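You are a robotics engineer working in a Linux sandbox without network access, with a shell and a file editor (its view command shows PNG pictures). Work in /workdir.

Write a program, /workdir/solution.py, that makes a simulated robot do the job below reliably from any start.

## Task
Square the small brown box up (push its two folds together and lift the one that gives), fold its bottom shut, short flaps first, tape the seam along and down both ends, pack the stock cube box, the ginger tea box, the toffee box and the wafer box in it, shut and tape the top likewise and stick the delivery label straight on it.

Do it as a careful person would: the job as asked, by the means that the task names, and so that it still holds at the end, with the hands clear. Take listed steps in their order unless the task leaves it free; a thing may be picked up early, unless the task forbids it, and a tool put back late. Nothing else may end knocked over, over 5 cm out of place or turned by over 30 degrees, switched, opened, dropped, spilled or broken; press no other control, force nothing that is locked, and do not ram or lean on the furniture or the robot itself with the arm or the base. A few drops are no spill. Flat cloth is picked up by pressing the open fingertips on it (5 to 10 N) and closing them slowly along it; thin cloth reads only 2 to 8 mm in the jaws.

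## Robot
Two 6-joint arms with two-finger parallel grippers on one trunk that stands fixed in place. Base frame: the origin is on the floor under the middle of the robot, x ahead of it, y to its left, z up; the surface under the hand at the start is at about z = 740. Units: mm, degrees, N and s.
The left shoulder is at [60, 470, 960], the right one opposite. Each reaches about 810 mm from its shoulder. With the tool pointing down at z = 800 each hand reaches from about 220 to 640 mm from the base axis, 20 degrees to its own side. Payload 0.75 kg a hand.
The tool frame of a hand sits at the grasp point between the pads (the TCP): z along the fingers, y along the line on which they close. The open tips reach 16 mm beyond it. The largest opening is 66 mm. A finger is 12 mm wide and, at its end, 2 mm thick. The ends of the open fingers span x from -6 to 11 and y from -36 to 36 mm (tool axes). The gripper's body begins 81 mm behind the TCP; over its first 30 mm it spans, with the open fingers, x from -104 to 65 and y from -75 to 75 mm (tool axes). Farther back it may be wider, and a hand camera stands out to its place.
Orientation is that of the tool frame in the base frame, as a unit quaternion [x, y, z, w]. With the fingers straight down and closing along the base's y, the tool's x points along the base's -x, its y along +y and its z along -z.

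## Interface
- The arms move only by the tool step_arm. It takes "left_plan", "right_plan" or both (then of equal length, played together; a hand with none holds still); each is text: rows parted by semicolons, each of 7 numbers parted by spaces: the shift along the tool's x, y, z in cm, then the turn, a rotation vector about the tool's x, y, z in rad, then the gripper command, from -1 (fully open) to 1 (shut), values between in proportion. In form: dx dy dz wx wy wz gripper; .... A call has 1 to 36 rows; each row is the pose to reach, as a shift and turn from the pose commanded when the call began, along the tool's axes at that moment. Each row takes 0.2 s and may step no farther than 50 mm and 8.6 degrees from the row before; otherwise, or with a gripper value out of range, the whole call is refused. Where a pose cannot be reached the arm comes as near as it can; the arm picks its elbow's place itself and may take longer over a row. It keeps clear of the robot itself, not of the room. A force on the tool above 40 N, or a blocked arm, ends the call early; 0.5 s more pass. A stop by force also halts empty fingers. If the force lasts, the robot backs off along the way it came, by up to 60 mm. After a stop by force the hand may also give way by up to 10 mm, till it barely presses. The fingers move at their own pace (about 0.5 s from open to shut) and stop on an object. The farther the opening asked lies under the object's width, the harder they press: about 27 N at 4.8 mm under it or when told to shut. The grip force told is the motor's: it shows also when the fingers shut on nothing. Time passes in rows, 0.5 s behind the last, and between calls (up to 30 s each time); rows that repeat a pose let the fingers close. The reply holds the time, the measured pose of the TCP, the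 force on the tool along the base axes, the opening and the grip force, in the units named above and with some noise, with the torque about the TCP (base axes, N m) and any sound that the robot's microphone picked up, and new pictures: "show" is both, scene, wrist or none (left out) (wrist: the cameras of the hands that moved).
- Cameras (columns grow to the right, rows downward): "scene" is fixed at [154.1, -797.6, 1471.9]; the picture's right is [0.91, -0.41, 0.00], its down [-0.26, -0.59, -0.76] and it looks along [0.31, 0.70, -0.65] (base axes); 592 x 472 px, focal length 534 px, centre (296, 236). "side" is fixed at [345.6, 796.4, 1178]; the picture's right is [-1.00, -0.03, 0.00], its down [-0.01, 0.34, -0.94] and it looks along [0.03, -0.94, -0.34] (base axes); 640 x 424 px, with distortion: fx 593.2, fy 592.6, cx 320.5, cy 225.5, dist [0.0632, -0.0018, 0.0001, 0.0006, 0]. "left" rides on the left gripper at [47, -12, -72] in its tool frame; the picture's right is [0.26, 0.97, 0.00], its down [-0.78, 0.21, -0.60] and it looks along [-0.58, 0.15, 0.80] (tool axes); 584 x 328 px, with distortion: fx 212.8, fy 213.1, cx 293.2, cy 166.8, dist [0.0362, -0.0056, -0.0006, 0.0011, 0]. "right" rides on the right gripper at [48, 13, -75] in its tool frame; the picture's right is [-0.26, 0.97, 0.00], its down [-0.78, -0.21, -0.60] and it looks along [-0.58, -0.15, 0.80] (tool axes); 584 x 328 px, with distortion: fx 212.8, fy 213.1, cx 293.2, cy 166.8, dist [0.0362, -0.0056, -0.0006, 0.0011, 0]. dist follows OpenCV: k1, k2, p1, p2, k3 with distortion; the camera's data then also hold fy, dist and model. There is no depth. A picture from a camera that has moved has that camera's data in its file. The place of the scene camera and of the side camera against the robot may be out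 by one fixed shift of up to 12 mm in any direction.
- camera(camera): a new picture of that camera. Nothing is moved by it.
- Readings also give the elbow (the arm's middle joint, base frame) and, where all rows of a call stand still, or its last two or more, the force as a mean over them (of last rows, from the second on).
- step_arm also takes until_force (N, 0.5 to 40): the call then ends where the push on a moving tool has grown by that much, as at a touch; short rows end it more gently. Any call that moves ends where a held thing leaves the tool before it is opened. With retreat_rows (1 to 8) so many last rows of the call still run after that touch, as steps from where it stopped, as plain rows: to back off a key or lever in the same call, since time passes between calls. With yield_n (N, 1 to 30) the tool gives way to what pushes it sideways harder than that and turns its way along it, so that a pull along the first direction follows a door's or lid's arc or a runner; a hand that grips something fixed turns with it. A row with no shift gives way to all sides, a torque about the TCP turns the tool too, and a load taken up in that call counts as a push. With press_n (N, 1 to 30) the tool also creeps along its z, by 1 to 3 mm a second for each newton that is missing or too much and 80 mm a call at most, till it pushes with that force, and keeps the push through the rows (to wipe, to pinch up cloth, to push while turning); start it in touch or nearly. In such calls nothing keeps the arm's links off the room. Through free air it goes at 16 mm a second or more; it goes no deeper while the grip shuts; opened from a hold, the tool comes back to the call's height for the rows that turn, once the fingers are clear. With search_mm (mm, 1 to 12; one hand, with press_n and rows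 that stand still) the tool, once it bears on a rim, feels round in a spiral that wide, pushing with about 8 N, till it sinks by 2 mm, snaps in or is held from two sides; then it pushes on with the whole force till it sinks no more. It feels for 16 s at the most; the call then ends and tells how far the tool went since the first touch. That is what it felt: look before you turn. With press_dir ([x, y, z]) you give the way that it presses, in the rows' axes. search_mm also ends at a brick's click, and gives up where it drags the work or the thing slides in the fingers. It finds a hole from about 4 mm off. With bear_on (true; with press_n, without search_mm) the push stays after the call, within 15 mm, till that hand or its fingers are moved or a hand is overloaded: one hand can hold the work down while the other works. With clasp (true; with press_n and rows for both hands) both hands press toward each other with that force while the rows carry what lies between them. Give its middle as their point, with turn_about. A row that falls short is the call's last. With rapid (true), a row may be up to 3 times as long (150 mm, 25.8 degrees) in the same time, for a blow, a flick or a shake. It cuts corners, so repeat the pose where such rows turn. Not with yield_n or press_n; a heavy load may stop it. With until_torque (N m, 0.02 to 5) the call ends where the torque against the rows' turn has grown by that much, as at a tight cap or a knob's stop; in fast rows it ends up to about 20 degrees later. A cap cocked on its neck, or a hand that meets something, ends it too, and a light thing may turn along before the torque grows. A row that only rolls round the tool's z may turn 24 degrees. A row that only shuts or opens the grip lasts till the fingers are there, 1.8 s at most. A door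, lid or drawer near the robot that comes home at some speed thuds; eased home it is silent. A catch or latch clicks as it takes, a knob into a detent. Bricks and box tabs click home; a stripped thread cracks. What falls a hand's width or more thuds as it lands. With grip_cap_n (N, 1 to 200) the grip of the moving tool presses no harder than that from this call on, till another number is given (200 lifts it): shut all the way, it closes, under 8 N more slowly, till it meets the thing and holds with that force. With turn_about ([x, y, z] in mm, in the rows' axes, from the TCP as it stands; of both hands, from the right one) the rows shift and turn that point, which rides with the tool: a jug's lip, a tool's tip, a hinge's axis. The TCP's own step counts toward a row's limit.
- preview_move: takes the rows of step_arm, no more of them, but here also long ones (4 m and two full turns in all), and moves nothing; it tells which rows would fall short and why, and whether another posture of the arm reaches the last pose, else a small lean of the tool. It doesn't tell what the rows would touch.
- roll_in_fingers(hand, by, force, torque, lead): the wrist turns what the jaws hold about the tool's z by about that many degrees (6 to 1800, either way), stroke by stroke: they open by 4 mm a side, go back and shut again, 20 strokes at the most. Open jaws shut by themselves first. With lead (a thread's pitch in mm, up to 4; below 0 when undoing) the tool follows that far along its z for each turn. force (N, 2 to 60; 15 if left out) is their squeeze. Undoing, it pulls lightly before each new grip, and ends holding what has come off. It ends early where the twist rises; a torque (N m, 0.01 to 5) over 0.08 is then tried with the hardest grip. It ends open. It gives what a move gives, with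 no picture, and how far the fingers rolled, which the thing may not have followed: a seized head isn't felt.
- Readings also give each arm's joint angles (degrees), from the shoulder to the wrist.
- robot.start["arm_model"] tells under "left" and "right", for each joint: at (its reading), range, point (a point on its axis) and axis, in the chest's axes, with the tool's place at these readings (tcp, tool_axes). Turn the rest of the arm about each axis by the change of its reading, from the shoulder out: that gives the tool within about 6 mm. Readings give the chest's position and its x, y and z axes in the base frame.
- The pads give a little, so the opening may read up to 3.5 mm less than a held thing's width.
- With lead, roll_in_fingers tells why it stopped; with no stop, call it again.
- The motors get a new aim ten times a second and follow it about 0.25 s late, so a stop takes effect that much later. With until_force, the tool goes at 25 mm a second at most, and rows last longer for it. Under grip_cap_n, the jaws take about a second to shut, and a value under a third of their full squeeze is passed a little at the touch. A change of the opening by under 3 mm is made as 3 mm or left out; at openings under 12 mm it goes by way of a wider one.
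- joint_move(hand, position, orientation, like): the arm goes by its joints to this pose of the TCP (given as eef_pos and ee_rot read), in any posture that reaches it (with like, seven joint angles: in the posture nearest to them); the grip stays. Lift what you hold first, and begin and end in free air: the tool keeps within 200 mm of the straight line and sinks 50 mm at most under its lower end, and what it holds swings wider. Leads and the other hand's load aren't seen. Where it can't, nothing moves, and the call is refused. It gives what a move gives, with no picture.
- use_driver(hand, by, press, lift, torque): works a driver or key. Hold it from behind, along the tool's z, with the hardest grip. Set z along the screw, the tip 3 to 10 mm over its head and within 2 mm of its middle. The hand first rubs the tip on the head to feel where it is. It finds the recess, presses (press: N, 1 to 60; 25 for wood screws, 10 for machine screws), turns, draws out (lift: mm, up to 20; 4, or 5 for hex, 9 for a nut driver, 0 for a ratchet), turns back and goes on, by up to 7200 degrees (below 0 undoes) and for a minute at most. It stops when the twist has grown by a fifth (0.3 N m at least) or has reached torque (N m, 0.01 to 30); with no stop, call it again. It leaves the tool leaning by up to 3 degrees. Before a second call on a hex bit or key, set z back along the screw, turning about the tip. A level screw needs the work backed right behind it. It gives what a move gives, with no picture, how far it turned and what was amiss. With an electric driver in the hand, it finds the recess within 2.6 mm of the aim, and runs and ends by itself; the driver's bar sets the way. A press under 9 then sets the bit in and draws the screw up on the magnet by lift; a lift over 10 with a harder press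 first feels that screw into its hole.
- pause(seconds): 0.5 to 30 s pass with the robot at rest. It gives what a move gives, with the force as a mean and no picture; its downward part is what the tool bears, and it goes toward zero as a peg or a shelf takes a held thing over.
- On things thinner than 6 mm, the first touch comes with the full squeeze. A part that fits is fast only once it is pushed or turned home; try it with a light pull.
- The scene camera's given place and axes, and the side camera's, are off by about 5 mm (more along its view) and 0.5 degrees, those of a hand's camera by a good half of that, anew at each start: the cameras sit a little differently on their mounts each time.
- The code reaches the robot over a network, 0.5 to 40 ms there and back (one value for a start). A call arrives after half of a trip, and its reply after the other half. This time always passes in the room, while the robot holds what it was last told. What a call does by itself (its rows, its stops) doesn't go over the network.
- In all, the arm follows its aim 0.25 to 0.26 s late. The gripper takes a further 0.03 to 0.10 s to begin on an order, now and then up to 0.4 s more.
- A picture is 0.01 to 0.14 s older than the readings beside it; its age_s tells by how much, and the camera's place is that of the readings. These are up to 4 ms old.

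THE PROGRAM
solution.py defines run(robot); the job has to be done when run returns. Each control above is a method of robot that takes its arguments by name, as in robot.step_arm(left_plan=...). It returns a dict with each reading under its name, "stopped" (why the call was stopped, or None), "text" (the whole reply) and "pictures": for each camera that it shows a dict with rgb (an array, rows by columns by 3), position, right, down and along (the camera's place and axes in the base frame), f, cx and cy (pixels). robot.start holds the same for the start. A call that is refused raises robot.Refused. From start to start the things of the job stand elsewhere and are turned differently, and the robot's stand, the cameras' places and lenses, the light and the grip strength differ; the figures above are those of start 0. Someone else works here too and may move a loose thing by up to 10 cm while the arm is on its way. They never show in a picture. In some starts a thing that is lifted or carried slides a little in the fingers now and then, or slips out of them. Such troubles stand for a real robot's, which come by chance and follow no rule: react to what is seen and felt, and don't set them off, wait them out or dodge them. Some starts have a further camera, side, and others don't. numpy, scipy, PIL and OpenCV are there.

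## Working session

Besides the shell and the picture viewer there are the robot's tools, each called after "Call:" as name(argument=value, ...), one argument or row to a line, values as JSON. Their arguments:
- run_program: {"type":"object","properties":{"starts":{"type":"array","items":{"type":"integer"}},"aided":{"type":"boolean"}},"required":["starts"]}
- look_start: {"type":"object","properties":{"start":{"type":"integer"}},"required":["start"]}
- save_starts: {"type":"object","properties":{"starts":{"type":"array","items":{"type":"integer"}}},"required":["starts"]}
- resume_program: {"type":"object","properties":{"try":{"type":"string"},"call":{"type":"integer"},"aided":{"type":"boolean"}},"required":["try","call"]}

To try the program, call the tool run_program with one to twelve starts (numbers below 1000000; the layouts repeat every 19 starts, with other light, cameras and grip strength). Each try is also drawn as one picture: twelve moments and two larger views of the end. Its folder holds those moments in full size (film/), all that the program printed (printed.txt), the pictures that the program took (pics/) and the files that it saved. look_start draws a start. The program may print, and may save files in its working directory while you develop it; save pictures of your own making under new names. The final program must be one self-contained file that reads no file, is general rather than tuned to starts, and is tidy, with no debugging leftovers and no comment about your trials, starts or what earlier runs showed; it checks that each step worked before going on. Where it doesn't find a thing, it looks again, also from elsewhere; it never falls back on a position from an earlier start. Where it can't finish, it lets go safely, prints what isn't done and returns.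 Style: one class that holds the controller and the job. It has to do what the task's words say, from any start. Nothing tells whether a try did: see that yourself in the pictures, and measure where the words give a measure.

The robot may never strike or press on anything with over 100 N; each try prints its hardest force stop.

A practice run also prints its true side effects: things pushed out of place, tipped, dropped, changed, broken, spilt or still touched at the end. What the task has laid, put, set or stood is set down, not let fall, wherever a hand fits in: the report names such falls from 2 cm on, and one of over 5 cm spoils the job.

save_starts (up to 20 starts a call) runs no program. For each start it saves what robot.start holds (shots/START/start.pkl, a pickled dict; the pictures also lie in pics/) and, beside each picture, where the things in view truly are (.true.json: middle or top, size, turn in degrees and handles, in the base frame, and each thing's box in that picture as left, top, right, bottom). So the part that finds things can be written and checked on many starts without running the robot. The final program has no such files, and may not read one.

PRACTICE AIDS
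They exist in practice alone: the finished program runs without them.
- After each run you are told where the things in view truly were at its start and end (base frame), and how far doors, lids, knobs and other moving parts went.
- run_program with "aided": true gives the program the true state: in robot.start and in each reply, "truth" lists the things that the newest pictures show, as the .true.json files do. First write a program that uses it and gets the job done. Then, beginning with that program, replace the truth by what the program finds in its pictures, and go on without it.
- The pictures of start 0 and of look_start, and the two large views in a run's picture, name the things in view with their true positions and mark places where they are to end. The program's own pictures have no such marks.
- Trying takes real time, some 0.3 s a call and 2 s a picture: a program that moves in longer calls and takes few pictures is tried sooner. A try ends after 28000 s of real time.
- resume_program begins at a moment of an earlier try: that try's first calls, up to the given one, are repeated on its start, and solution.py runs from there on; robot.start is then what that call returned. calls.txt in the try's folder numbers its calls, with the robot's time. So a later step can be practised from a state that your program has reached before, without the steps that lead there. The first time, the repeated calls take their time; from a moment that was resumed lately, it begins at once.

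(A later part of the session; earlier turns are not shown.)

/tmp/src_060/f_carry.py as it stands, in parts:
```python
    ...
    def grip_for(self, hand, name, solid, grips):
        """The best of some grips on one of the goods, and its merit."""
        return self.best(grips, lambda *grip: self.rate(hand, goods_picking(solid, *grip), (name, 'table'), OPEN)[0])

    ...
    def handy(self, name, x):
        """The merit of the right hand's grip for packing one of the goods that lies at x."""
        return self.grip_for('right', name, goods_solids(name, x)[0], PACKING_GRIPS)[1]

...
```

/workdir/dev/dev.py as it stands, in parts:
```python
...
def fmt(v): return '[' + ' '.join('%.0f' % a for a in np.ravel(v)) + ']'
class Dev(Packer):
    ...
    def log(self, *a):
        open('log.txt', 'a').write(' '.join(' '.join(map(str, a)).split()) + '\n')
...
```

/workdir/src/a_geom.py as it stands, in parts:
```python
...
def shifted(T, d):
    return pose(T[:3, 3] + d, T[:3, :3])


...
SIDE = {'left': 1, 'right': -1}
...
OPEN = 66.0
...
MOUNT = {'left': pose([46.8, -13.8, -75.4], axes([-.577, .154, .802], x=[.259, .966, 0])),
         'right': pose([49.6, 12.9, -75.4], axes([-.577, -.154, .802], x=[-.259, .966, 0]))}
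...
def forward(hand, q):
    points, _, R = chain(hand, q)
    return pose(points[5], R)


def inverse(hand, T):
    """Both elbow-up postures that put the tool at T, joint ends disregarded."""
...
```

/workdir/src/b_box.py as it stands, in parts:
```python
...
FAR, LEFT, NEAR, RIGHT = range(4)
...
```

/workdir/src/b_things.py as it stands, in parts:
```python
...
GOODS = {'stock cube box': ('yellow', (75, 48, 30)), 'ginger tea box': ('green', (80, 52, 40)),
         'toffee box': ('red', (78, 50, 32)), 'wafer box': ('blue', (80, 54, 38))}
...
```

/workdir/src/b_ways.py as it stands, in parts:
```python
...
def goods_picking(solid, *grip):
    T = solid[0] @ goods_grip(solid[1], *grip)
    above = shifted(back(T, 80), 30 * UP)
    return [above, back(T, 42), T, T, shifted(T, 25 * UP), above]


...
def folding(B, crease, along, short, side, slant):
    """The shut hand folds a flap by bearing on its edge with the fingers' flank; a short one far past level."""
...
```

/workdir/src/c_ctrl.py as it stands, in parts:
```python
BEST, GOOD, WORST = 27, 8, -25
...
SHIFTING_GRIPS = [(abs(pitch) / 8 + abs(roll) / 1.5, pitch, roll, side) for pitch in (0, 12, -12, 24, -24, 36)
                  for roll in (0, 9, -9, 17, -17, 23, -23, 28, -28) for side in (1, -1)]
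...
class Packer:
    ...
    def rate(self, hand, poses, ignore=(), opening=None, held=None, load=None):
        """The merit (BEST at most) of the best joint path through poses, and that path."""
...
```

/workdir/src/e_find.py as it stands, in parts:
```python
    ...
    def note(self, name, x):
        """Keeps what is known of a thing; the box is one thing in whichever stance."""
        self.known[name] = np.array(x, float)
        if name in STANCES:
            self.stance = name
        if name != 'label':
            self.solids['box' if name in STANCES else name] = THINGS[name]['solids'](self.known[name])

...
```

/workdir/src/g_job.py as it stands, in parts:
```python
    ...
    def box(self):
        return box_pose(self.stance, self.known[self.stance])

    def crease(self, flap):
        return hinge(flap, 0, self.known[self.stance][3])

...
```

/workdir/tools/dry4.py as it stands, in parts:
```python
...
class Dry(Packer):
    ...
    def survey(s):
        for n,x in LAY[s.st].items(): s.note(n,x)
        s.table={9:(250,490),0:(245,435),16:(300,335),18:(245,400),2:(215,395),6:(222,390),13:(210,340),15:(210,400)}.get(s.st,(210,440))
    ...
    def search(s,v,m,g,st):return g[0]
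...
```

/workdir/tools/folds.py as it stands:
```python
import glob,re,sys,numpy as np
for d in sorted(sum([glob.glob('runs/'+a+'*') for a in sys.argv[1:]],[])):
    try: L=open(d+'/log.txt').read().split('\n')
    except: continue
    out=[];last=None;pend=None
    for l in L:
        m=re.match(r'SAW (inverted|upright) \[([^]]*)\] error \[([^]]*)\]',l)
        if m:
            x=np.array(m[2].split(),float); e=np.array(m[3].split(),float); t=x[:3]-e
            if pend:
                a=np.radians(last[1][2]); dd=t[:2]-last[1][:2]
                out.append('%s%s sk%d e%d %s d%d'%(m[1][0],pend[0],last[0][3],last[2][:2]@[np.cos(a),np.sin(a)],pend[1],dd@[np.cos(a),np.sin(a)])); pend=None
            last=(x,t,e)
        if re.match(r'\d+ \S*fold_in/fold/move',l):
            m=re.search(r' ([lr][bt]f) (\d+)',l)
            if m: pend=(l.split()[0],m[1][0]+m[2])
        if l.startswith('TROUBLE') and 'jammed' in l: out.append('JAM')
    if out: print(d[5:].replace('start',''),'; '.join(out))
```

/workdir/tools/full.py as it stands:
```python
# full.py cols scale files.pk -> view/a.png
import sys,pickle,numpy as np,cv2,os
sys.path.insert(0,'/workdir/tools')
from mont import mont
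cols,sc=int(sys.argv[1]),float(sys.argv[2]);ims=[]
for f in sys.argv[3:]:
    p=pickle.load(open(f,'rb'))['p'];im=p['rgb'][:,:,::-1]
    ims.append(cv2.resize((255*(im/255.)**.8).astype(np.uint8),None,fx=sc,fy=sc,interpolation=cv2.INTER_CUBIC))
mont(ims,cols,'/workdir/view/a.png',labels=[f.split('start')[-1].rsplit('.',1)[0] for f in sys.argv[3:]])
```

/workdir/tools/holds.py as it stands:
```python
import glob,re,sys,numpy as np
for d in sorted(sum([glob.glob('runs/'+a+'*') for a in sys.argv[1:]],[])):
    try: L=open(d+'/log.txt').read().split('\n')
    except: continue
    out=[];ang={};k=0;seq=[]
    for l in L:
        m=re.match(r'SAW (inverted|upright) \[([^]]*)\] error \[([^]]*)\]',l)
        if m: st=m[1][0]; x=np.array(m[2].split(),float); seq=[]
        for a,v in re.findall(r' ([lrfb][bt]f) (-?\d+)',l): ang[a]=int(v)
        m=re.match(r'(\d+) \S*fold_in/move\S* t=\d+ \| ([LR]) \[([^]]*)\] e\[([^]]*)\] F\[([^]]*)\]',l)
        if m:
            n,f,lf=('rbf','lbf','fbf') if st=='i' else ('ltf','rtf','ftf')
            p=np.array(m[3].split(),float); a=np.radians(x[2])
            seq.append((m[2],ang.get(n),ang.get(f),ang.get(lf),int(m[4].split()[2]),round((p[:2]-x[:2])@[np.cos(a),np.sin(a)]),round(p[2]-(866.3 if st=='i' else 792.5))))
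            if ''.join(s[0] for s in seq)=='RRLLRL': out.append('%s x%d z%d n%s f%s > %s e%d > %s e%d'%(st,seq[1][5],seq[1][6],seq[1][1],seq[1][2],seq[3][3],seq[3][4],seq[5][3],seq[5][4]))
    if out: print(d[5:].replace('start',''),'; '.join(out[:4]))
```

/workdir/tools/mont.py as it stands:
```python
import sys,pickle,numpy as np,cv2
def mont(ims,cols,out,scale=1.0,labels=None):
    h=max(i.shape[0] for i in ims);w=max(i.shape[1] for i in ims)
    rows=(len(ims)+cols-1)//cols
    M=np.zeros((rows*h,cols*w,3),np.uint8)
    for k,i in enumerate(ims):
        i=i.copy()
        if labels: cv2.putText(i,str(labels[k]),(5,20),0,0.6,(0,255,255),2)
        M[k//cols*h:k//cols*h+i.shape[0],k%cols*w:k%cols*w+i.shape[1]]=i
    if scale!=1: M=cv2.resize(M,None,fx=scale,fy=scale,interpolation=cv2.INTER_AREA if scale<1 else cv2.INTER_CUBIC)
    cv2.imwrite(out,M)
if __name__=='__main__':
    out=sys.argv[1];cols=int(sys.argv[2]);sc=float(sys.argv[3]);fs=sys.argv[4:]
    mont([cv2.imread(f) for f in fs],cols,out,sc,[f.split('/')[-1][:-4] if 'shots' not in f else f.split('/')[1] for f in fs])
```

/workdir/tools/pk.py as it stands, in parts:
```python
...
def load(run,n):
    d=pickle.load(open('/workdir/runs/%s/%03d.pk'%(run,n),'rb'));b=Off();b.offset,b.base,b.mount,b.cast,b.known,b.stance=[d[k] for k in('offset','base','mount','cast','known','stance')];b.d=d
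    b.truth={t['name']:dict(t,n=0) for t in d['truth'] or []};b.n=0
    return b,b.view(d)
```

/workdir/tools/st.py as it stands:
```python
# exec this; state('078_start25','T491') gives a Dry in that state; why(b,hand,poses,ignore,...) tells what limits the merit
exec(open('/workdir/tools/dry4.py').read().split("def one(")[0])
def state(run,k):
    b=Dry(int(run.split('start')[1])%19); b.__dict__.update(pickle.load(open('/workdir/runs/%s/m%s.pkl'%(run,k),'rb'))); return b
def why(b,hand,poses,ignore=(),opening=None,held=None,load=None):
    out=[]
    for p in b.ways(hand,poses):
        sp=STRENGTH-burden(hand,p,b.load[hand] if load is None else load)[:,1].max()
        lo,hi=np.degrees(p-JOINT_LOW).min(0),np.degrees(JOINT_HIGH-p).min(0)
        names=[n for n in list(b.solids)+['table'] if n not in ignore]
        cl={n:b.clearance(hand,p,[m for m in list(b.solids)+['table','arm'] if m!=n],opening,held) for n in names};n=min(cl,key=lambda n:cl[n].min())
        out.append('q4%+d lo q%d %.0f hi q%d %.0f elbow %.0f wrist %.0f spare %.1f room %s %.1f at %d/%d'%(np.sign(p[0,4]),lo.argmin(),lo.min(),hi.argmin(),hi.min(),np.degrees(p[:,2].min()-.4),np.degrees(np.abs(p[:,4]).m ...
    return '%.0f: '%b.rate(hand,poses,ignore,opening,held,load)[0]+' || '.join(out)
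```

View /workdir/view/a.png

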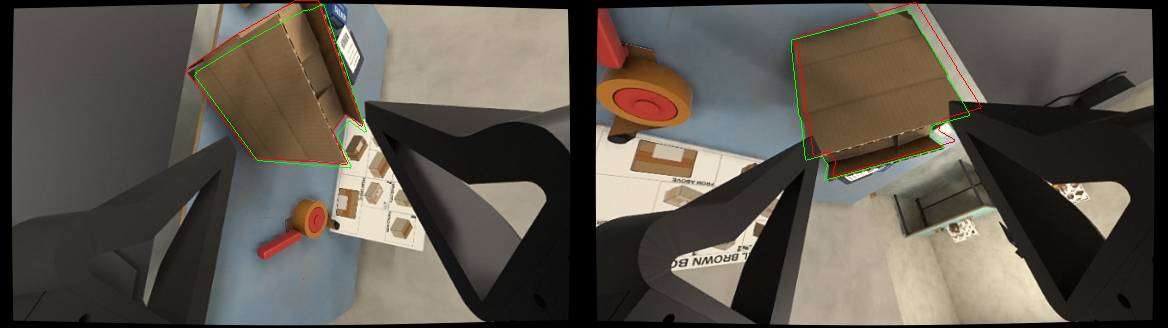

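```bash
cd /workdir && grep -E "^(12[3-9]|13[0-2]) " runs/078_start28/log.txt | cut -c1-200; python3 - <<'E'
exec(open('/workdir/tools/st.py').read())
f=open('runs/078_start28/paths.pkl','rb')
while 1:
    n,h,P,q=pickle.load(f)
    if n==124:print(len(P),np.degrees(q),np.degrees(P[-6:]))
    if n>125 and h=='right':print(n,np.degrees(q));break
p=pickle.load(open('runs/078_start28/125.pk','rb'));print(np.degrees(p['q']['right']),p['p']['position'],p['p']['along']);C=forward('right',p['q']['right'])@MOUNT['right'];print(C[:3,3],C[:3,2])
b=state('078_start28','T126');print(b.reading['right_joint angles'])
E
```

```text
123 seal/shut/fold_in/move:1686 t=317 | L [348 100 1076] e[3 -1 -4] F[5 -3 -0] w66.0 |
124 seal/shut/fold_in/see/travel:1186 t=321 | R [145 -265 1106] e[-1 2 -2] F[0 1 2] w66.0 |
127 let_go/jaws:1944 t=322 | R [145 -265 1106] e[-1 2 -3] F[-0 2 2] w66.0 g0 |
128 let_go/park/travel:997 t=326 | L [300 449 1090] e[0 -1 0] F[2 -1 3] w66.0 |
129 let_go/park/travel:997 t=334 | R [304 -420 1093] e[-1 3 -2] F[-2 0 -4] w66.0 |
130 let_go/park/travel:997 t=335 | R [300 -448 1089] e[0 2 -1] F[-2 1 -3] w66.0 |
131 seal/see/travel:1186 t=337 | R [235 -313 1100] e[-0 -0 -2] F[-3 -2 -3] w66.0 |
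16 [ 63.4  14.2  82.3 154.4 -85.3  13.7] [[ 84.5 -41.5 125.1 146.8 -62.2 -20.7]
 [ 86.6 -47.1 129.4 146.  -59.9 -24.1]
 [ 88.8 -52.6 133.7 145.3 -57.6 -27.6]
 [ 90.2 -56.4 136.7 144.8 -56.  -30. ]
 [ 90.9 -58.1 138.  144.5 -55.3 -31. ]
 [ 90.9 -58.1 138.  144.5 -55.3 -31. ]]
127 [ 90.6 -57.8 138.2 145.  -54.8 -30.9]
[ 90.6 -57.8 138.2 145.  -54.8 -30.9] [  88.2 -274.4 1171.4] [ 0.7  0.1 -0.7]
[  88.2 -274.3 1171.6] [ 0.7  0.1 -0.7]
[90.6, -57.8, 0.0, 138.2, 145.0, -54.8, -30.9]
```

```bash
cd /workdir && python3 - <<'E'
exec(open('/workdir/tools/st.py').read())
b=state('078_start28','T139')
for side in (1,-1):
  for T in folding(b.box(),b.crease(RIGHT),-55,False,side,0): print([fmt(np.degrees(q-b.offset['right'])) for q in inverse('right',shifted(T,-b.base['right']))])
  print()
for x in ([365,-130,-37],[355,-130,-31],[360,-120,-35],[351,-112,-35],[355,-150,-31]):
  b.note('inverted',np.r_[x,b.known['inverted'][3:]])
  print(x,[(side,sl,round(b.rate('right',folding(b.box(),b.crease(RIGHT),-55,False,side,sl),('box',),0)[0])) for side in (1,-1) for sl in (0,8,-8,16,-16)])
E
```

```text
['[44 29 61 -8 130 81]', '[44 29 61 172 -123 -99]']
['[44 29 67 -8 123 82]', '[44 29 67 172 -117 -98]']
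['[44 31 66 -8 123 83]', '[44 31 66 172 -116 -97]']
['[45 35 60 -8 125 83]', '[45 35 60 172 -118 -97]']
['[45 40 52 -8 128 83]', '[45 40 52 172 -121 -97]']
['[45 45 45 -8 130 83]', '[45 45 45 172 -123 -97]']
['[46 49 39 -8 131 83]', '[46 49 39 172 -124 -97]']
['[45 33 65 -4 103 84]', '[45 33 65 176 -97 -96]']
['[42 11 103 3 55 79]', '[42 11 103 -177 -48 -101]']

['[45 28 61 -8 130 -98]', '[45 28 61 172 -123 82]']
['[45 29 67 -8 123 -97]', '[45 29 67 172 -117 83]']
['[45 31 66 -7 123 -97]', '[45 31 66 173 -116 83]']
['[45 35 60 -7 125 -97]', '[45 35 60 173 -118 83]']
['[46 40 52 -7 128 -97]', '[46 40 52 173 -121 83]']
['[46 45 45 -7 130 -97]', '[46 45 45 173 -123 83]']
['[46 49 40 -7 131 -97]', '[46 49 40 173 -124 83]']
['[45 33 65 -4 103 -95]', '[45 33 65 176 -97 85]']
['[42 11 103 3 55 -100]', '[42 11 103 -177 -48 80]']

[365, -130, -37] [(1, 0, -999), (1, 8, -999), (1, -8, -999), (1, 16, -999), (1, -16, -999), (-1, 0, -999), (-1, 8, -999), (-1, -8, -999), (-1, 16, -999), (-1, -16, -999)]
[355, -130, -31] [(1, 0, -999), (1, 8, -999), (1, -8, -999), (1, 16, -999), (1, -16, -2), (-1, 0, -999), (-1, 8, -999), (-1, -8, -999), (-1, 16, -999), (-1, -16, -1)]
[360, -120, -35] [(1, 0, -999), (1, 8, -999), (1, -8, -999), (1, 16, -999), (1, -16, -999), (-1, 0, -999), (-1, 8, -999), (-1, -8, -999), (-1, 16, -999), (-1, -16, -999)]
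[351, -112, -35] [(1, 0, -999), (1, 8, -999), (1, -8, -999), (1, 16, -999), (1, -16, -999), (-1, 0, -999), (-1, 8, -999), (-1, -8, -999), (-1, 16, -999), (-1, -16, -999)]
[355, -150, -31] [(1, 0, -999), (1, 8, -999), (1, -8, -999), (1, 16, -999), (1, -16, 9), (-1, 0, -999), (-1, 8, -999), (-1, -8, -999), (-1, 16, -999), (-1, -16, 10)]
```

```bash
cd /workdir && grep -E "MARK [0-9]|TROUBLE" runs/078_start36/log.txt | cut -c1-150; ./lg 078_start36 100 152 'travel.*\| *$|fit ' | cut -c1-170 | head -60; python3 tools/folds.py 07 | tail -32
```

```text
MARK 0 call 0 t=0
MARK 1 call 44 t=124
MARK 2 call 115 t=271
MARK 3 call 125 t=301
TROUBLE 159 shut and tape its bottom Trouble('the long flap has jammed on a short one') ['seal:1851', 'shut:1695', 'fold_in:1688']
TROUBLE 188 shut and tape its bottom Trouble('the long flap has jammed on a short one') ['seal:1851', 'shut:1695', 'fold_in:1688']
TROUBLE 215 shut and tape its bottom Trouble('the long flap has jammed on a short one') ['seal:1851', 'shut:1695', 'fold_in:1688']
TROUBLE 260 shut and tape its bottom Trouble('the long flap has jammed on a short one') ['seal:1851', 'shut:1695', 'fold_in:1688']
TROUBLE 287 shut and tape its bottom Trouble('the long flap has jammed on a short one') ['seal:1851', 'shut:1695', 'fold_in:1688']
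MARK 4 call 291 t=775
102 square:1518 L [444 59 755] e[1 1 2] F[-5 6 6] R [337 -292 762] e[0 -2 -1] F[0 0 3] w65.5 small [399 -60 745] y-106 t2
103 square:1520 R [343 -271 762] e[0 -6 0] F[-6 -11 9] w65.8 small [404 -47 745] y-106 t2
104 square:1520 R [344 -271 762] e[-1 -9 0] F[-8 -14 12] w65.8
105 square:1520 R [345 -270 762] e[-1 -10 0] F[-10 -18 14] w65.7
106 square:1523 R [350 -255 831] e[0 -11 -5] F[-4 -12 0] lw 29
107 square:1524 R [367 -202 891] e[2 -5 1] F[-5 -9 7] lw 61
108 square:1525 L [430 20 766] e[2 11 -13] F[-1 6 -4] R [374 -179 914] e[4 0 8] F[-4 -5 11] lw 93 small [392 -90 753] y-105 t6
109 square:1526 R [374 -178 913] e[4 4 12] F[1 0 21]
110 square:1529 L [464 123 873] e[0 0 -4] F[4 -2 -2] lw 87 small [392 -89 742] y-105 t0
111 square:1530 R [362 -211 926] e[2 1 0] F[3 2 -2] w65.5 lw 76 small [384 -115 742] y-106 t0
112 square:1530 R [355 -230 971] e[1 -1 -4] F[0 1 -3] w65.5 lw 74
SAW tube [378 -141 -16 14 1 0 1 -1] error [0 -4 0]
MARK 2 call 115
118 stand_up:1544 R [279 -135 895] e[0 -1 0] F[-2 -3 1] w65.5
119 stand_up/jaws:1545 R [281 -133 895] e[1 1 0] F[0 -2 2] w3.2 g24 bbf -9 lw 62 small [387 -87 745] y-107 t3
120 stand_up:1548 R [301 -173 1018] e[0 0 -5] F[2 5 0] w2.5 bbf -2 lw 77 small [397 -57 908] y154 t86
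121 stand_up:1548 R [303 -176 966] e[2 -1 3] F[-3 1 6] w2.5 bbf 0 small [405 -58 867] y151 t90
122 stand_up/jaws:1549 R [303 -176 963] e[2 -1 -1] F[1 0 1] w50.1 g0
123 stand_up:1550 R [284 -165 1036] e[1 0 -4] F[1 1 -2] w50.1
SAW inverted [355 -120 -29 12 0 -1 0 2] error [2 -5 0]
MARK 3 call 125
SAW inverted [352 -116 -29 9 0 -3 0 3] error [0 -1 0]
130 fold_in/fold:1651 R [244 -50 999] e[0 -1 0] F[0 2 2]
131 fold_in/fold:1652 R [287 -82 909] e[1 1 6] F[1 0 12] bbf -2 bw 97 rbf 32 rw 83 small [437 -87 870] y148 t90
132 shut/fold_in:1668 R [298 -92 1024] e[1 -1 -6] F[1 0 -2] lw 82 rbf 27 small [440 -90 866] y149 t90
SAW inverted [393 -157 -32 8 -1 0 68 3] error [1 -6 -1]
136 fold_in/fold:1651 R [501 -224 1000] e[0 -1 0] F[0 0 2]
137 fold_in/fold:1652 R [459 -187 907] e[-1 2 4] F[-1 1 6] ftf 2 lbf 123 lw 87 small [445 -82 870] y145 t90
138 shut/fold_in:1668 R [449 -180 1027] e[0 1 -3] F[-5 -3 -2] lbf 62 rw 87 small [444 -83 866] y145 t90
SAW inverted [404 -156 -36 9 68 -3 68 0] error [7 -12 -1]
142 slide/tow:1585 R [351 -212 977] e[0 0 -1] F[1 1 1] w50.1
143 tow/jaws:1586 R [351 -212 977] e[0 0 -1] F[-1 0 1] w2.5 g25 small [446 -85 866] y145 t90
144 slide/tow:1587 R [309 -182 977] e[3 -2 -1] F[3 2 3] w2.5 small [404 -57 866] y144 t90
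145 tow/jaws:1588 R [308 -181 977] e[2 -1 -1] F[2 2 0] w50.3 g0
146 slide/tow:1589 R [307 -180 1049] e[0 0 -4] F[0 1 -2] w50.3
SAW inverted [358 -123 -36 3 68 -2 68 0] error [2 -6 0]
152 shut/fold_in:1678 R [347 -163 947] e[-1 0 0] F[0 0 3]
075_27 i119 sk7 e-2 r127 d0; i125 sk3 e-1 l132 d-3; u530 sk-1 e0 l120 d-4; u536 sk-1 e-2 r120 d6
075_30 i110 sk8 e5 r122 d-2; i116 sk4 e7 l123 d3; u476 sk-3 e3 l113 d-1; u482 sk-2 e5 r114 d10
075_7 i94 sk12 e-3 r124 d-4; i100 sk5 e-1 l127 d-7; u386 sk-1 e-2 l122 d-4; u392 sk0 e-2 r122 d4
078_21 i134 sk12 e2 r126 d0; i140 sk3 e1 l120 d4
078_22 i85 sk10 e1 r117 d-3; i91 sk4 e0 l118 d4; JAM
078_25 i123 sk11 e12 r124 d-3; i129 sk4 e13 l122 d5; u421 sk-1 e12 l120 d-4; u427 sk-1 e12 r122 d4
078_28 i103 sk11 e7 r123 d0; i109 sk6 e7 l127 d3
078_29 i92 sk11 e-2 r130 d3; i98 sk5 e0 l130 d-4
078_32 i126 sk13 e2 r119 d-4; i132 sk5 e3 l128 d2; JAM; u413 sk0 e2 l115 d-4; u419 sk0 e0 r123 d3; JAM
078_36 i131 sk9 e0 r32 d52; i137 sk8 e3 l123 d0; JAM; JAM; JAM; JAM; JAM
```

```bash
cd /workdir && python3 tools/holds.py 07 | cut -c1-200; ./lg 078_start22 418 440 'travel.*\| *$' | sed -E 's/ (stock|ginge|toffe) [^w]*//' | cut -c1-190
```

```text
075_27 i x12 z44 n92 f99 > 39 e9 > 54 e8
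075_30 i x11 z43 n91 f97 > 37 e11 > 50 e14; u x17 z50 n84 f87 > 29 e18 > 42 e21
075_7 i x12 z43 n91 f97 > 38 e10 > 51 e12; u x12 z42 n94 f96 > 35 e12 > 50 e13
078_21 i x13 z43 n93 f98 > 37 e10 > 52 e11
078_22 i x13 z47 n82 f92 > 27 e19 > 33 e29; i x12 z46 n90 f93 > 38 e11 > 50 e13
078_25 i x13 z43 n94 f99 > 34 e13 > 49 e14; u x13 z42 n91 f97 > 36 e10 > 50 e12
078_28 i x12 z43 n92 f100 > 36 e11 > 50 e13
078_29 i x11 z42 n96 f100 > 31 e14 > 48 e14
078_32 i x14 z45 n77 f97 > 22 e19 > 22 e32; i x14 z46 n88 f94 > 33 e12 > 43 e18; u x13 z48 n82 f92 > 23 e19 > 27 e30; u x15 z46 n84 f92 > 32 e13 > 46 e16
078_36 i x14 z46 n59 f95 > 9 e25 > 9 e38; i x16 z46 n60 f95 > 10 e24 > 10 e39; i x16 z48 n58 f90 > 9 e25 > 9 e39; i x16 z46 n59 f93 > 9 e23 > 9 e38
fit 420 see/fit:1192 [ 267.1 2.2 -165.5 0. ] hits [65] of [66] doubt 0.4
SAW wafer box [267 2 -166 0] error [3 5 0]
422 lift_goods/take:1298 R [284 7 819] e[-1 0 2] F[1 1 2]
423 take/settle:1299 R [282 5 813] e[-3 -1 -4] F[-1 -4 2]
fit 424 take/unmoved:1300 [ 267.5 2.6 -165.5 0. ] hits [85] of [90] doubt 0.2
425 lift_goods/take:1301 R [277 7 774] e[-2 2 -1] F[1 1 2]
426 take/jaws:1302 R [276 7 771] e[-3 1 -5] F[1 3 5] w53.0 g5
427 pack/lift_goods:1347 R [290 11 881] e[0 2 -3] F[0 0 -3] w52.9 wafer [278 1 870] y14 t0
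428 reach/travel:1006 R [435 -182 1016] e[-1 1 0] F[5 3 0] w53.0 wafer [444 -193 1003] y147 t25
429 reach/travel:1006 R [409 -226 984] e[-1 1 -1] F[4 4 0] w53.0 wafer [420 -231 973] y179 t19
fit 430 put/unmoved:1313 [ 381.4 -233.5 -0.5 -1.1 3.1 -19.6 -2.7 -21.6] hits [40] of [79] doubt 1.6
431 pack/put:1315 R [419 -204 824] e[0 0 4] F[0 0 1] w53.0 wafer [429 -209 813] y179 t18
432 put/settle:1316 R [417 -204 818] e[-2 0 -2] F[0 0 2] w53.0 wafer [428 -209 806] y179 t18
433 pack/put:1317 R [419 -197 788] e[-2 5 1] F[-1 2 7] w52.3 wafer [430 -201 777] y178 t19
434 put/jaws:1319 R [419 -196 787] e[-3 6 0] F[-4 1 7] w62.7 g0 small [377 -159 792] y-1 t90wafer [428 -198 766] y-180 t0
435 pack/put:1320 R [409 -224 985] e[-2 3 0] F[0 0 -3] w63.4wafer [428 -200 766] y-179 t0
TROUBLE 436 pack the last of the goods Trouble('the wafer box is not in the box') ['pack:1640']
MARK T437 call 437
```

```bash
cd /workdir && ls runs/078_start22/43*.pk; python3 tools/full.py 2 1 runs/078_start22/436.pk runs/078_start22/437.pk
```

```text
runs/078_start22/430.pk
runs/078_start22/436.pk
runs/078_start22/437.pk
```

View /workdir/view/a.png

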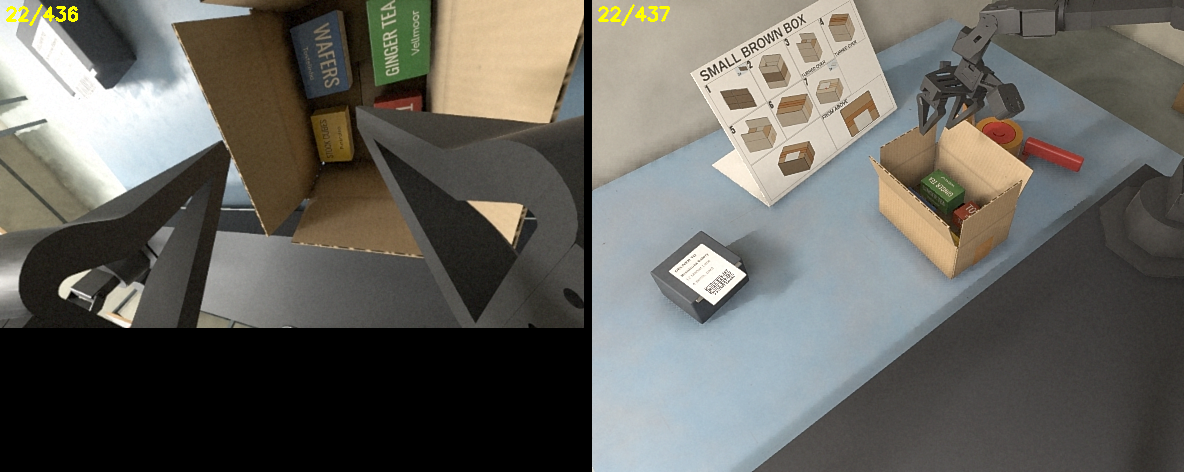

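```bash
cd /workdir && sed -n 1,45p src/b_see.py; cat src/b_things.py
```

```text
# ------------------------------------------------------------------ pictures

# Colours as log(R / G) and log(B / G). Dark and white are greys, told apart by their brightness.
COLOURS = ['table', 'grey', 'card', 'tape', 'yellow', 'green', 'red', 'blue', 'dark', 'white', 'hidden']
SWATCHES = np.array([(0, -.15, .08), (1, 0, -.04), (1, .02, -.12), (2, .18, -.32), (2, .26, -.45), (3, .38, -.8),
                     (3, .38, -.6), (4, .17, -1), (4, .1, -.62), (5, -.45, -.6), (5, -.25, -.32), (6, .9, -.2),
                     (6, .45, -.1), (7, -.38, .38)], np.float32)


def chroma(rgb, blur=.8):
    logs = np.log(cv2.GaussianBlur(rgb, (0, 0), blur) + 12)
    return logs[..., ::2] - logs[..., 1:2]


def colour_cast(rgb):
    """A camera's cast, told by the card in one of its pictures."""
    away = chroma(rgb).reshape(-1, 2) - SWATCHES[3, 1:]
    return .7 * np.median(np.vstack([away[np.linalg.norm(away, axis=1) < .14], np.zeros((300, 2), np.float32)]), 0)


def classify(rgb, cast):
    """The colour of each pixel, as its place in COLOURS."""
    hues = chroma(rgb) - cast
    distances = ((hues[:, :, None] - SWATCHES[:, 1:]) ** 2).sum(-1)
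    colours = SWATCHES[distances.argmin(-1), 0].astype(np.uint8)
    light = cv2.GaussianBlur(rgb[..., 1], (0, 0), .8)
    table = np.median(np.append(light[(colours == 0) & (light > 70)], [130] * 500))
    colours[(colours < 2) & (light < .5 * table)] = COLOURS.index('dark')
    colours[(colours < 2) & (np.abs(hues - SWATCHES[1, 1:]).sum(-1) < .18) & (light > min(1.3 * table, 220))] = COLOURS.index('white')
    return colours


def evidence(view, look):
    """For each pixel 1, 0 or -1: it has a colour named in look before the slash, after it, or another."""
    if look not in view:
        own, doubtful = (np.isin(view['colours'], [COLOURS.index(name) for name in names.split()])
                         for names in (look + ' hidden').split('/'))
        own = cv2.morphologyEx(own.astype(np.uint8), cv2.MORPH_CLOSE, np.ones((11 if look.startswith('white') else 5,) * 2))
        if look != CARD:
            cv2.fillPoly(own, cv2.findContours(own, cv2.RETR_EXTERNAL, cv2.CHAIN_APPROX_SIMPLE)[0], 1)
        view[look] = np.where(own, 1, doubtful - 1).astype(np.float32)
    return view[look]



# ------------------------------------------------------------------ the things
# A thing is known by a vector x that begins with its place on the table and its heading.
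# Its model is a dict from looks (see evidence) to convex shapes, each given by its corners.

CARD = 'card tape/yellow green red blue'
GOODS = {'stock cube box': ('yellow', (75, 48, 30)), 'ginger tea box': ('green', (80, 52, 40)),
         'toffee box': ('red', (78, 50, 32)), 'wafer box': ('blue', (80, 54, 38))}
GOODS_LOAD = np.array([0, 0, 0, .8])
FACES = ([0, 1, 2], [0, 2, 1], [1, 2, 0])
GUN_HEIGHT, FEEDER_HEIGHT = 769, 815.3
ROLLER = np.array([141, -49, 0.])


def flat_model(x):
    """The flat carton about its middle: x from its left fold to its right one, y toward its top flaps."""
    sheets = [(-184, 7, -35, 12, 124), (-33, 12.5, 183, 12.5, 128), (-184, 1, 34, 1, 128), (36, 1, 184, 4, 124)]
    shapes = [apply(lying(x), [(u, s * half, z) for u, z in ((left, low), (right, high)) for s in (1, -1)])
              for left, low, right, high, half in sheets]
    return {CARD: shapes + [corners(block(lying(x), [-183, -123, 4], [183, 123, 7]))]}


def flat_solids(x):
    return [block(lying(x), [-185, -128, 0], [185, 128, 13])]


def goods_solids(name, x):
    """One of the goods; x[3] tells on which face it lies."""
    half = np.array(GOODS[name][1])[FACES[round(x[3])]] / 2
    return [(lying(x, TABLE + half[2]), half)]


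def goods_look(name):
    others = [colour for colour, _ in GOODS.values() if colour != GOODS[name][0]]
    return GOODS[name][0] + '/white ' + ' '.join(others)


def gun_arc(radius, z, angles=range(0, 360, 15)):
    return [(36 + radius * cos(a), 10 + radius * sin(a), z) for a in angles]


def gun_model(G):
    """The tape gun: x from its handle to its roller, z along the axis of the roll."""
    handle = [(x, -18 + s * y, t * z) for x in (-152.5, -23) for y, z in ((11, 11), (7, 16)) for s in (1, -1) for t in (1, -1)]
    return {'tape red/card white': [apply(G, gun_arc(54.3, -24) + gun_arc(54.3, 24))],
            'red/white': [apply(G, gun_arc(37.5, 25)), apply(G, handle)]}


# The edges of roll, core, plate and neck that show to the camera of a hand that holds the gun.
GUN_EDGES = np.vstack([gun_arc(54.3, 24, range(110, 260, 3)), gun_arc(37.9, 24, range(110, 260, 3)),
                       gun_arc(54.3, -24, range(182, 226, 2)), np.linspace([-30, -35.8, -25.6], [8, -35.8, -25.6], 16),
                       np.linspace([-38, 22.2, -25.6], [-24, 22.2, -25.6], 8),
                       np.linspace([-23.3, -28, -25.6], [-23.3, -8, -25.6], 16)])


def gun_load(grip):
    """Balls that cover the gun, and where its weight acts, in the frame of a tool that holds it."""
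    balls = np.array([(35, 11, 0, 58), (95, -25, 0, 36), (135, -42, 0, 32), (-70, -18, 0, 22), (-105, -18, 0, 22),
                      (-138, -18, 0, 22)], float)
    return np.column_stack([apply(inv(grip), balls[:, :3]), balls[:, 3]]), np.r_[inv(grip)[:3, 3], 4.5]


def gun_solids(x):
    G = lying(x, GUN_HEIGHT)
    roll = [block(G @ pose([36, 10, 0], rot(UP, a)), [-50, -27, -29], [50, 27, 29]) for a in (0, 60, 120)]
    return roll + [block(G, [-154, -30, -29], [-20, -6, 16]), block(G, [80, -62, -29], [154, 10, 27])]


def label_solid(L):
    return block(L, [-57, -38, 0], [57, 38, 0])


def feeder_solids(x):
    return [block(lying(x, FEEDER_HEIGHT), [-33, -60, -75], [85, 60, -1]), label_solid(lying(x, FEEDER_HEIGHT))]


def leaflet_solids(x, depth=150):
    return [block(lying(x) @ pose(R=rot(EY, 25)), [0, -212, 0], [depth, 212, 300])]


def thing(solids, look, height, distance, slant, model=None, extras=()):
    """How to see a thing: at what height to aim, from how far, how slanted, and the spread of its further numbers."""
    return dict(solids=solids, look=look, height=height, distance=distance, slant=slant, spread=[40, 40, 20, *extras],
                model=model or (lambda x: {look: [corners(solid) for solid in solids(x)]}))


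THINGS = {
    'flat': thing(flat_solids, CARD, 750, (330, 450), (0, 35), flat_model),
    'tube': thing(partial(box_solids, 'tube'), CARD, 820, (340, 480), (25, 55), extras=[20, 2, 2, 2, 2]),
    'inverted': thing(partial(box_solids, 'inverted'), CARD, 870, (380, 480), (45, 65), extras=[4, 3, 3, 3, 3]),
    'upright': thing(partial(box_solids, 'upright'), CARD, 820, (340, 460), (40, 60), extras=[1, 3, 3, 3, 3]),
    'tape gun': thing(gun_solids, 'tape/', 780, (200, 290), (0, 30), lambda x: gun_model(lying(x, GUN_HEIGHT))),
    'feeder': thing(feeder_solids, 'white/', FEEDER_HEIGHT, (180, 280), (0, 40),
                    lambda x: {'white/': [corners(feeder_solids(x)[1])]}),
    'label': thing(lambda x: [label_solid(lying(x, BOX_HEIGHT['upright'] + TOP + 1))], 'white/', 846, (190, 290), (0, 45)),
    'leaflet': thing(leaflet_solids, 'white/', 800, (400, 500), (20, 60),
                     lambda x: {'white/card tape grey': [corners(leaflet_solids(x, 0)[0])]}),
    **{name: thing(partial(goods_solids, name), goods_look(name), 765, (190, 290), (0, 30), extras=[.01])
       for name in GOODS}}
STANCES = ('flat', 'tube', 'inverted', 'upright')
```

```bash
cd /workdir && grep -E "MARK [0-9]|TROUBLE" runs/078_start21/log.txt | cut -c1-130; N=$(grep -m1 "TROUBLE.*pack" runs/078_start21/log.txt | cut -d' ' -f2); ./lg 078_start21 $((N-14)) $((N+70)) 'travel.*\| *$|fit |anchor|MARK|upright' | cut -c1-170; python3 - <<'E'
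import pickle,numpy as np
L=pickle.load(open('/workdir/tools/layouts.pkl','rb'))
for k in sorted(L): print(k,' '.join('%s(%d,%d,%d)'%(n[:3],*x[:3]) for n,x in L[k].items() if n.endswith('box')))
E
```

```text
MARK 0 call 0 t=0
MARK 1 call 45 t=123
MARK 2 call 118 t=271
MARK 3 call 128 t=300
MARK 4 call 214 t=577
MARK 5 call 244 t=662
MARK 6 call 287 t=778
MARK 7 call 307 t=822
MARK 8 call 342 t=896
TROUBLE 356 pack the last of the goods Trouble('a move was stopped in row 5 (right hand): the held thing left the tool; the comman
TROUBLE 376 pack the last of the goods Trouble('a move was stopped in row 4 (right hand): the held thing left the tool; the comman
TROUBLE 396 pack the last of the goods Trouble('a move was stopped in row 4 (right hand): the held thing left the tool; the comman
TROUBLE 405 pack the last of the goods Trouble('the right hand cannot get at its work') ['pack:1629', 'next_goods:1619', 'shift_go
TROUBLE 411 pack the last of the goods Trouble('the right hand cannot get at the goods') ['pack:1629', 'next_goods:1621']
MARK 9 call 414 t=1028
SAW wafer box [611 -55 109 0] error [1 2 0]
349 lift_goods/take:1298 R [606 -94 806] e[0 0 -2] F[-7 -4 2]
350 take/settle:1299 R [607 -92 806] e[0 1 -2] F[-8 -5 1]
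352 lift_goods/take:1301 R [615 -73 772] e[0 -1 -1] F[-9 -6 1]
353 take/jaws:1302 R [616 -73 772] e[1 -1 0] F[-5 -3 3] w59.8 g5 wafer [612 -56 759] y-70 t0
354 shift_goods/lift_goods:1347 R [611 -83 813] e[13 30 -57] F[-4 -3 0] w41.0
> 354 stopped in row 5 (right hand): the held thing left the tool
TROUBLE 356 pack the last of the goods Trouble('a move was stopped in row 5 (right hand): the held thing left the tool
358 let_go/jaws:1942 R [612 -83 812] e[0 0 0] F[4 2 -1] g0
359 let_go:1948 R [603 -107 893] e[2 1 -2] F[8 4 -1]
SAW wafer box [614 -52 109 0] error [2 4 -1]
SAW wafer box [614 -53 110 0] error [2 3 0]
369 lift_goods/take:1298 R [608 -94 810] e[1 -1 4] F[-5 -2 1]
370 take/settle:1299 R [608 -93 806] e[1 0 1] F[-4 -3 3]
372 lift_goods/take:1301 R [619 -69 772] e[1 2 0] F[-9 -5 2] wafer [615 -53 759] y-69 t0
373 take/jaws:1302 R [619 -68 773] e[1 3 1] F[-7 -4 4] w60.2 g5 wafer [617 -52 760] y-68 t1
374 shift_goods/lift_goods:1347 R [613 -82 814] e[16 31 -52] F[-4 -2 -1] w36.8 wafer [617 -52 759] y-70 t0
> 374 stopped in row 4 (right hand): the held thing left the tool
TROUBLE 376 pack the last of the goods Trouble('a move was stopped in row 4 (right hand): the held thing left the tool
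378 let_go/jaws:1942 R [612 -81 814] e[-1 1 0] F[0 -1 0] w65.6 g0
379 let_go:1948 R [599 -107 893] e[0 1 -1] F[8 4 0] w65.6
SAW wafer box [619 -47 110 0] error [2 5 0]
SAW wafer box [619 -50 110 0] error [2 2 0]
389 lift_goods/take:1298 R [612 -91 811] e[0 -1 5] F[-6 -4 1] w65.6
390 take/settle:1299 R [612 -89 807] e[1 1 1] F[-5 -3 1] w65.6
392 lift_goods/take:1301 R [623 -68 771] e[0 0 -1] F[-8 -4 1] w65.6 wafer [620 -50 759] y-70 t0
393 take/jaws:1302 R [623 -65 772] e[1 2 0] F[-2 -1 4] w60.5 g4 wafer [621 -48 759] y-69 t1
394 shift_goods/lift_goods:1347 R [617 -77 810] e[16 33 -56] F[-3 -2 0] w40.0
> 394 stopped in row 4 (right hand): the held thing left the tool
TROUBLE 396 pack the last of the goods Trouble('a move was stopped in row 4 (right hand): the held thing left the tool
398 let_go/jaws:1942 R [617 -78 809] e[-1 -1 -2] F[-1 -1 0] g0
399 let_go:1948 R [603 -104 887] e[0 0 -2] F[8 5 -2]
SAW wafer box [622 -45 110 0] error [1 4 0]
TROUBLE 405 pack the last of the goods Trouble('the right hand cannot get at its work') ['pack:1629', 'next_goods:1619', 'shift_goods:1374', 'lift_goods:1343', 'take:1293
407 let_go:1948 R [587 -162 946] e[0 1 -3] F[3 2 -1]
TROUBLE 411 pack the last of the goods Trouble('the right hand cannot get at the goods') ['pack:1629', 'next_goods:1621']
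0 sto(340,80,-7) gin(362,188,-79) tof(470,8,137) waf(443,196,-95)
1 sto(301,81,11) gin(289,215,27) tof(429,60,164) waf(425,203,168)
2 sto(398,-23,-160) gin(384,144,-175) tof(347,271,96) waf(610,-57,-71)
3 sto(529,57,93) gin(285,196,4) tof(396,128,-12) waf(391,269,-67)
4 sto(257,144,-22) gin(259,260,14) tof(431,62,32) waf(412,204,-18)
5 sto(264,54,-14) gin(252,188,-7) tof(401,119,4) waf(391,267,-93)
6 sto(252,14,0) gin(346,242,15) tof(355,-10,-8) waf(325,135,126)
7 sto(330,60,-93) gin(304,259,74) tof(448,64,-40) waf(456,219,21)
8 sto(296,34,16) gin(241,159,-3) tof(415,35,-84) waf(404,218,154)
9 sto(408,68,171) gin(328,271,85) tof(442,170,96) waf(589,260,-172)
10 sto(352,87,-107) gin(336,238,-14) tof(447,103,51) waf(561,-25,-152)
11 sto(231,85,1) gin(359,99,164) tof(330,294,-62) waf(295,193,-5)
12 sto(292,-3,175) gin(338,165,-4) tof(424,55,36) waf(282,277,164)
13 sto(299,-30,-13) gin(273,90,53) tof(449,-18,66) waf(518,146,-11)
14 sto(315,94,-118) gin(398,232,8) tof(455,147,-86) waf(436,321,7)
15 sto(253,12,117) gin(280,212,-116) tof(389,-7,-14) waf(370,105,-82)
16 sto(573,-47,-34) gin(416,98,-3) tof(485,173,-11) waf(441,8,174)
17 sto(283,-21,27) gin(271,144,-119) tof(459,93,177) waf(428,205,154)
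18 sto(330,8,-89) gin(351,223,-37) tof(477,22,29) waf(470,142,71)
```

```bash
cd /workdir && python3 - <<'E'
exec(open('/workdir/tools/st.py').read())
for st in range(19):
    b=Dry(st);b.survey();o=[]
    for n in GOODS:
        if b.handy(n,b.known[n])>GOOD:continue
        g={h:b.grip_for(h,n,b.solids[n][0],SHIFTING_GRIPS) for h in SIDE};h=max(SIDE,key=lambda h:g[h][1]-abs(g[h][0][1])/1.5+4*SIDE[h])
        if g[h][0][1] or g[h][1]<8:o.append('%s%s %s %s m%.0f'%(n[:3],fmt(b.known[n][:3]),h[0],g[h][0],g[h][1]))
    if o:print(st,o)
b=state('078_start21',9);n='wafer box';print(b.known[n])
for p in (0,12,24,36):
  for r in (17,23,28,34):
    c=max(((b.rate('right',goods_picking(b.solids[n][0],p*sp,r*sr,s)[:4],(n,'table'),OPEN)[0],p*sp,r*sr,s) for sp in (1,-1) for sr in (1,-1) for s in (1,-1)))
    if c[0]>-900:print(c[1:],why(b,'right',goods_picking(b.solids[n][0],*c[1:])[:4],(n,'table'),OPEN).split('||')[0])
E
```

```text
2 ['waf[610 -57 -71] r [12, 28, -1] m11']
3 ['sto[529 57 93] l [12, -9, -1] m21']
14 ['tof[455 147 -86] l [24, 9, -1] m8']
16 ['sto[573 -47 -34] r [-12, 28, -1] m20']
[621.7 -45.  110.2   0. ]
(0, -34, 1) -28: q4+1 lo q2 33 hi q1 0 elbow 17 wrist 41 spare 1.4 room box -1.7 at 0/7 
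(12, -34, 1) -91: q4+1 lo q2 42 hi q1 4 elbow 26 wrist 32 spare 1.6 room box -18.1 at 0/7
(24, -34, 1) -12: q4+1 lo q2 43 hi q1 3 elbow 26 wrist 34 spare 1.6 room box -1.7 at 0/7 
```

```bash
cd /workdir && cat > tools/drops.py <<'E'
import re,glob,sys
for d in sorted(glob.glob('/workdir/runs/%s*/log.txt'%sys.argv[1])):
    o=[];t0=0;prev=''
    for l in open(d):
        m=re.match(r'(\d+) (\S+) t=(\d+)',l)
        if m:
            t=int(m[3]);prev=l
            if re.search(r'take/jaws',m[2]) and float(re.search(r' g(\d+)',l)[1])>2: o.append('G' if 'gun' in m[2] else 'g');t0=t
            elif re.search(r'(stand_up|tow|peel)/jaws',m[2]) and float(re.search(r' g(\d+)',l)[1])>2: o.append(m[2].split('/')[-2][0]);t0=t
        if 'held thing left' in l and l.startswith('>'): o.append('[%s +%ds z%s w%s]'%(l.split()[1],t-t0,re.search(r'\[\S+ \S+ (\d+)\]',prev)[1],re.search(r' w(\d+)',prev)[1]))
    if o:print(d.split('/')[-2].replace('start',''),''.join(o),end='; ')
E
python3 tools/drops.py 0
```

```text
Traceback (most recent call last):
  File "/workdir/tools/drops.py", line 8, in <module>
    if re.search(r'take/jaws',m[2]) and float(re.search(r' g(\d+)',l)[1])>2: o.append('G' if 'gun' in m[2] else 'g');t0=t
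                                              ~~~~~~~~~~~~~~~~~~~~~~~^^^
TypeError: 'NoneType' object is not subscriptable
```

```bash
cd /workdir && sed -i "s/float(re.search(r' g(\\\\d+)',l)\[1\])/float((re.search(r' g(\\\\d+)',l) or [0,9])[1])/g" tools/drops.py && python3 tools/drops.py 0
```

```text
045_17 ggssg; 045_4 ss; 045_9 ss; 046_1 ssgg; 046_10 ssg; 046_4 ssggg; 047_4 G; 048_1 G; 052_10 ssGgg; 052_4 ssG; 052_5 ssGggggggg; 053_0 gssG; 053_1 ssGggggggg; 053_12 ssG; 053_5 ssGggggggg; 054_0 gssGggggggggG; 054_1 ssG; 054_5 ssGgggggggG; 055_1 G; 058_1 GGG; 059_1 sGgggggggG; 059_7 s; 060_21 g; 060_25 gg; 060_27 ggsGGGgggg[384 +11s z798 w20]gggg; 060_30 gsGGG; 060_35 g[56 +3s z852 w29]ggsss; 060_7 sGGG; 061_7 GG; 062_7 GG; 063_13 ggsG; 063_17 gggsGGG; 063_21 gsss; 063_25 gg; 063_27 ggsGGG; 063_30 gsGG; 063_35 gsG; 063_7 sGGG; 065_7 GG[165 +41s z1091 w0]; 067_7 G[134 +10s z852 w0]; 068_7 GG; 069_13 gggggggg; 069_17 ggg; 069_21 g; 069_25 ggg; 069_27 gg; 069_30 ggg; 069_35 ggg; 069_7 g; 070_13 gggg[119 +2s z807 w25]; 070_21 g; 070_25 gg; 074_13 gg; 074_21 gg; 074_25 gg; 075_17 g; 075_27 ggsGGGggg[393 +2s z882 w32]gggggg; 075_30 gsGGggggggg; 075_7 sGgggggggGp; 078_21 ggsGgggggg[354 +2s z813 w41]g[374 +2s z814 w36]g[394 +2s z810 w40]; 078_22 stGGgggggggg; 078_25 ggsGggggggggGGGGG; 078_28 gs; 078_29 sG[142 +60s z1124 w0]; 078_32 ggsGggggggtGp; 078_36 ggstt; 
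```

```bash
cd /workdir && ls runs/078_start29/1[456]*.pk | tr '\n' ' '; ls runs/065_start7/*.pk | tail -3;  python3 tools/full.py 3 .7 runs/078_start29/145.pk runs/078_start29/163.pk $(ls runs/065_start7/*.pk | tail -1)
```

```text
runs/078_start29/145.pk runs/078_start29/151.pk runs/078_start29/155.pk runs/078_start29/157.pk runs/078_start29/159.pk runs/078_start29/161.pk runs/078_start29/163.pk runs/078_start29/164.pk runs/065_start7/155.pk
runs/065_start7/164.pk
runs/065_start7/167.pk
```

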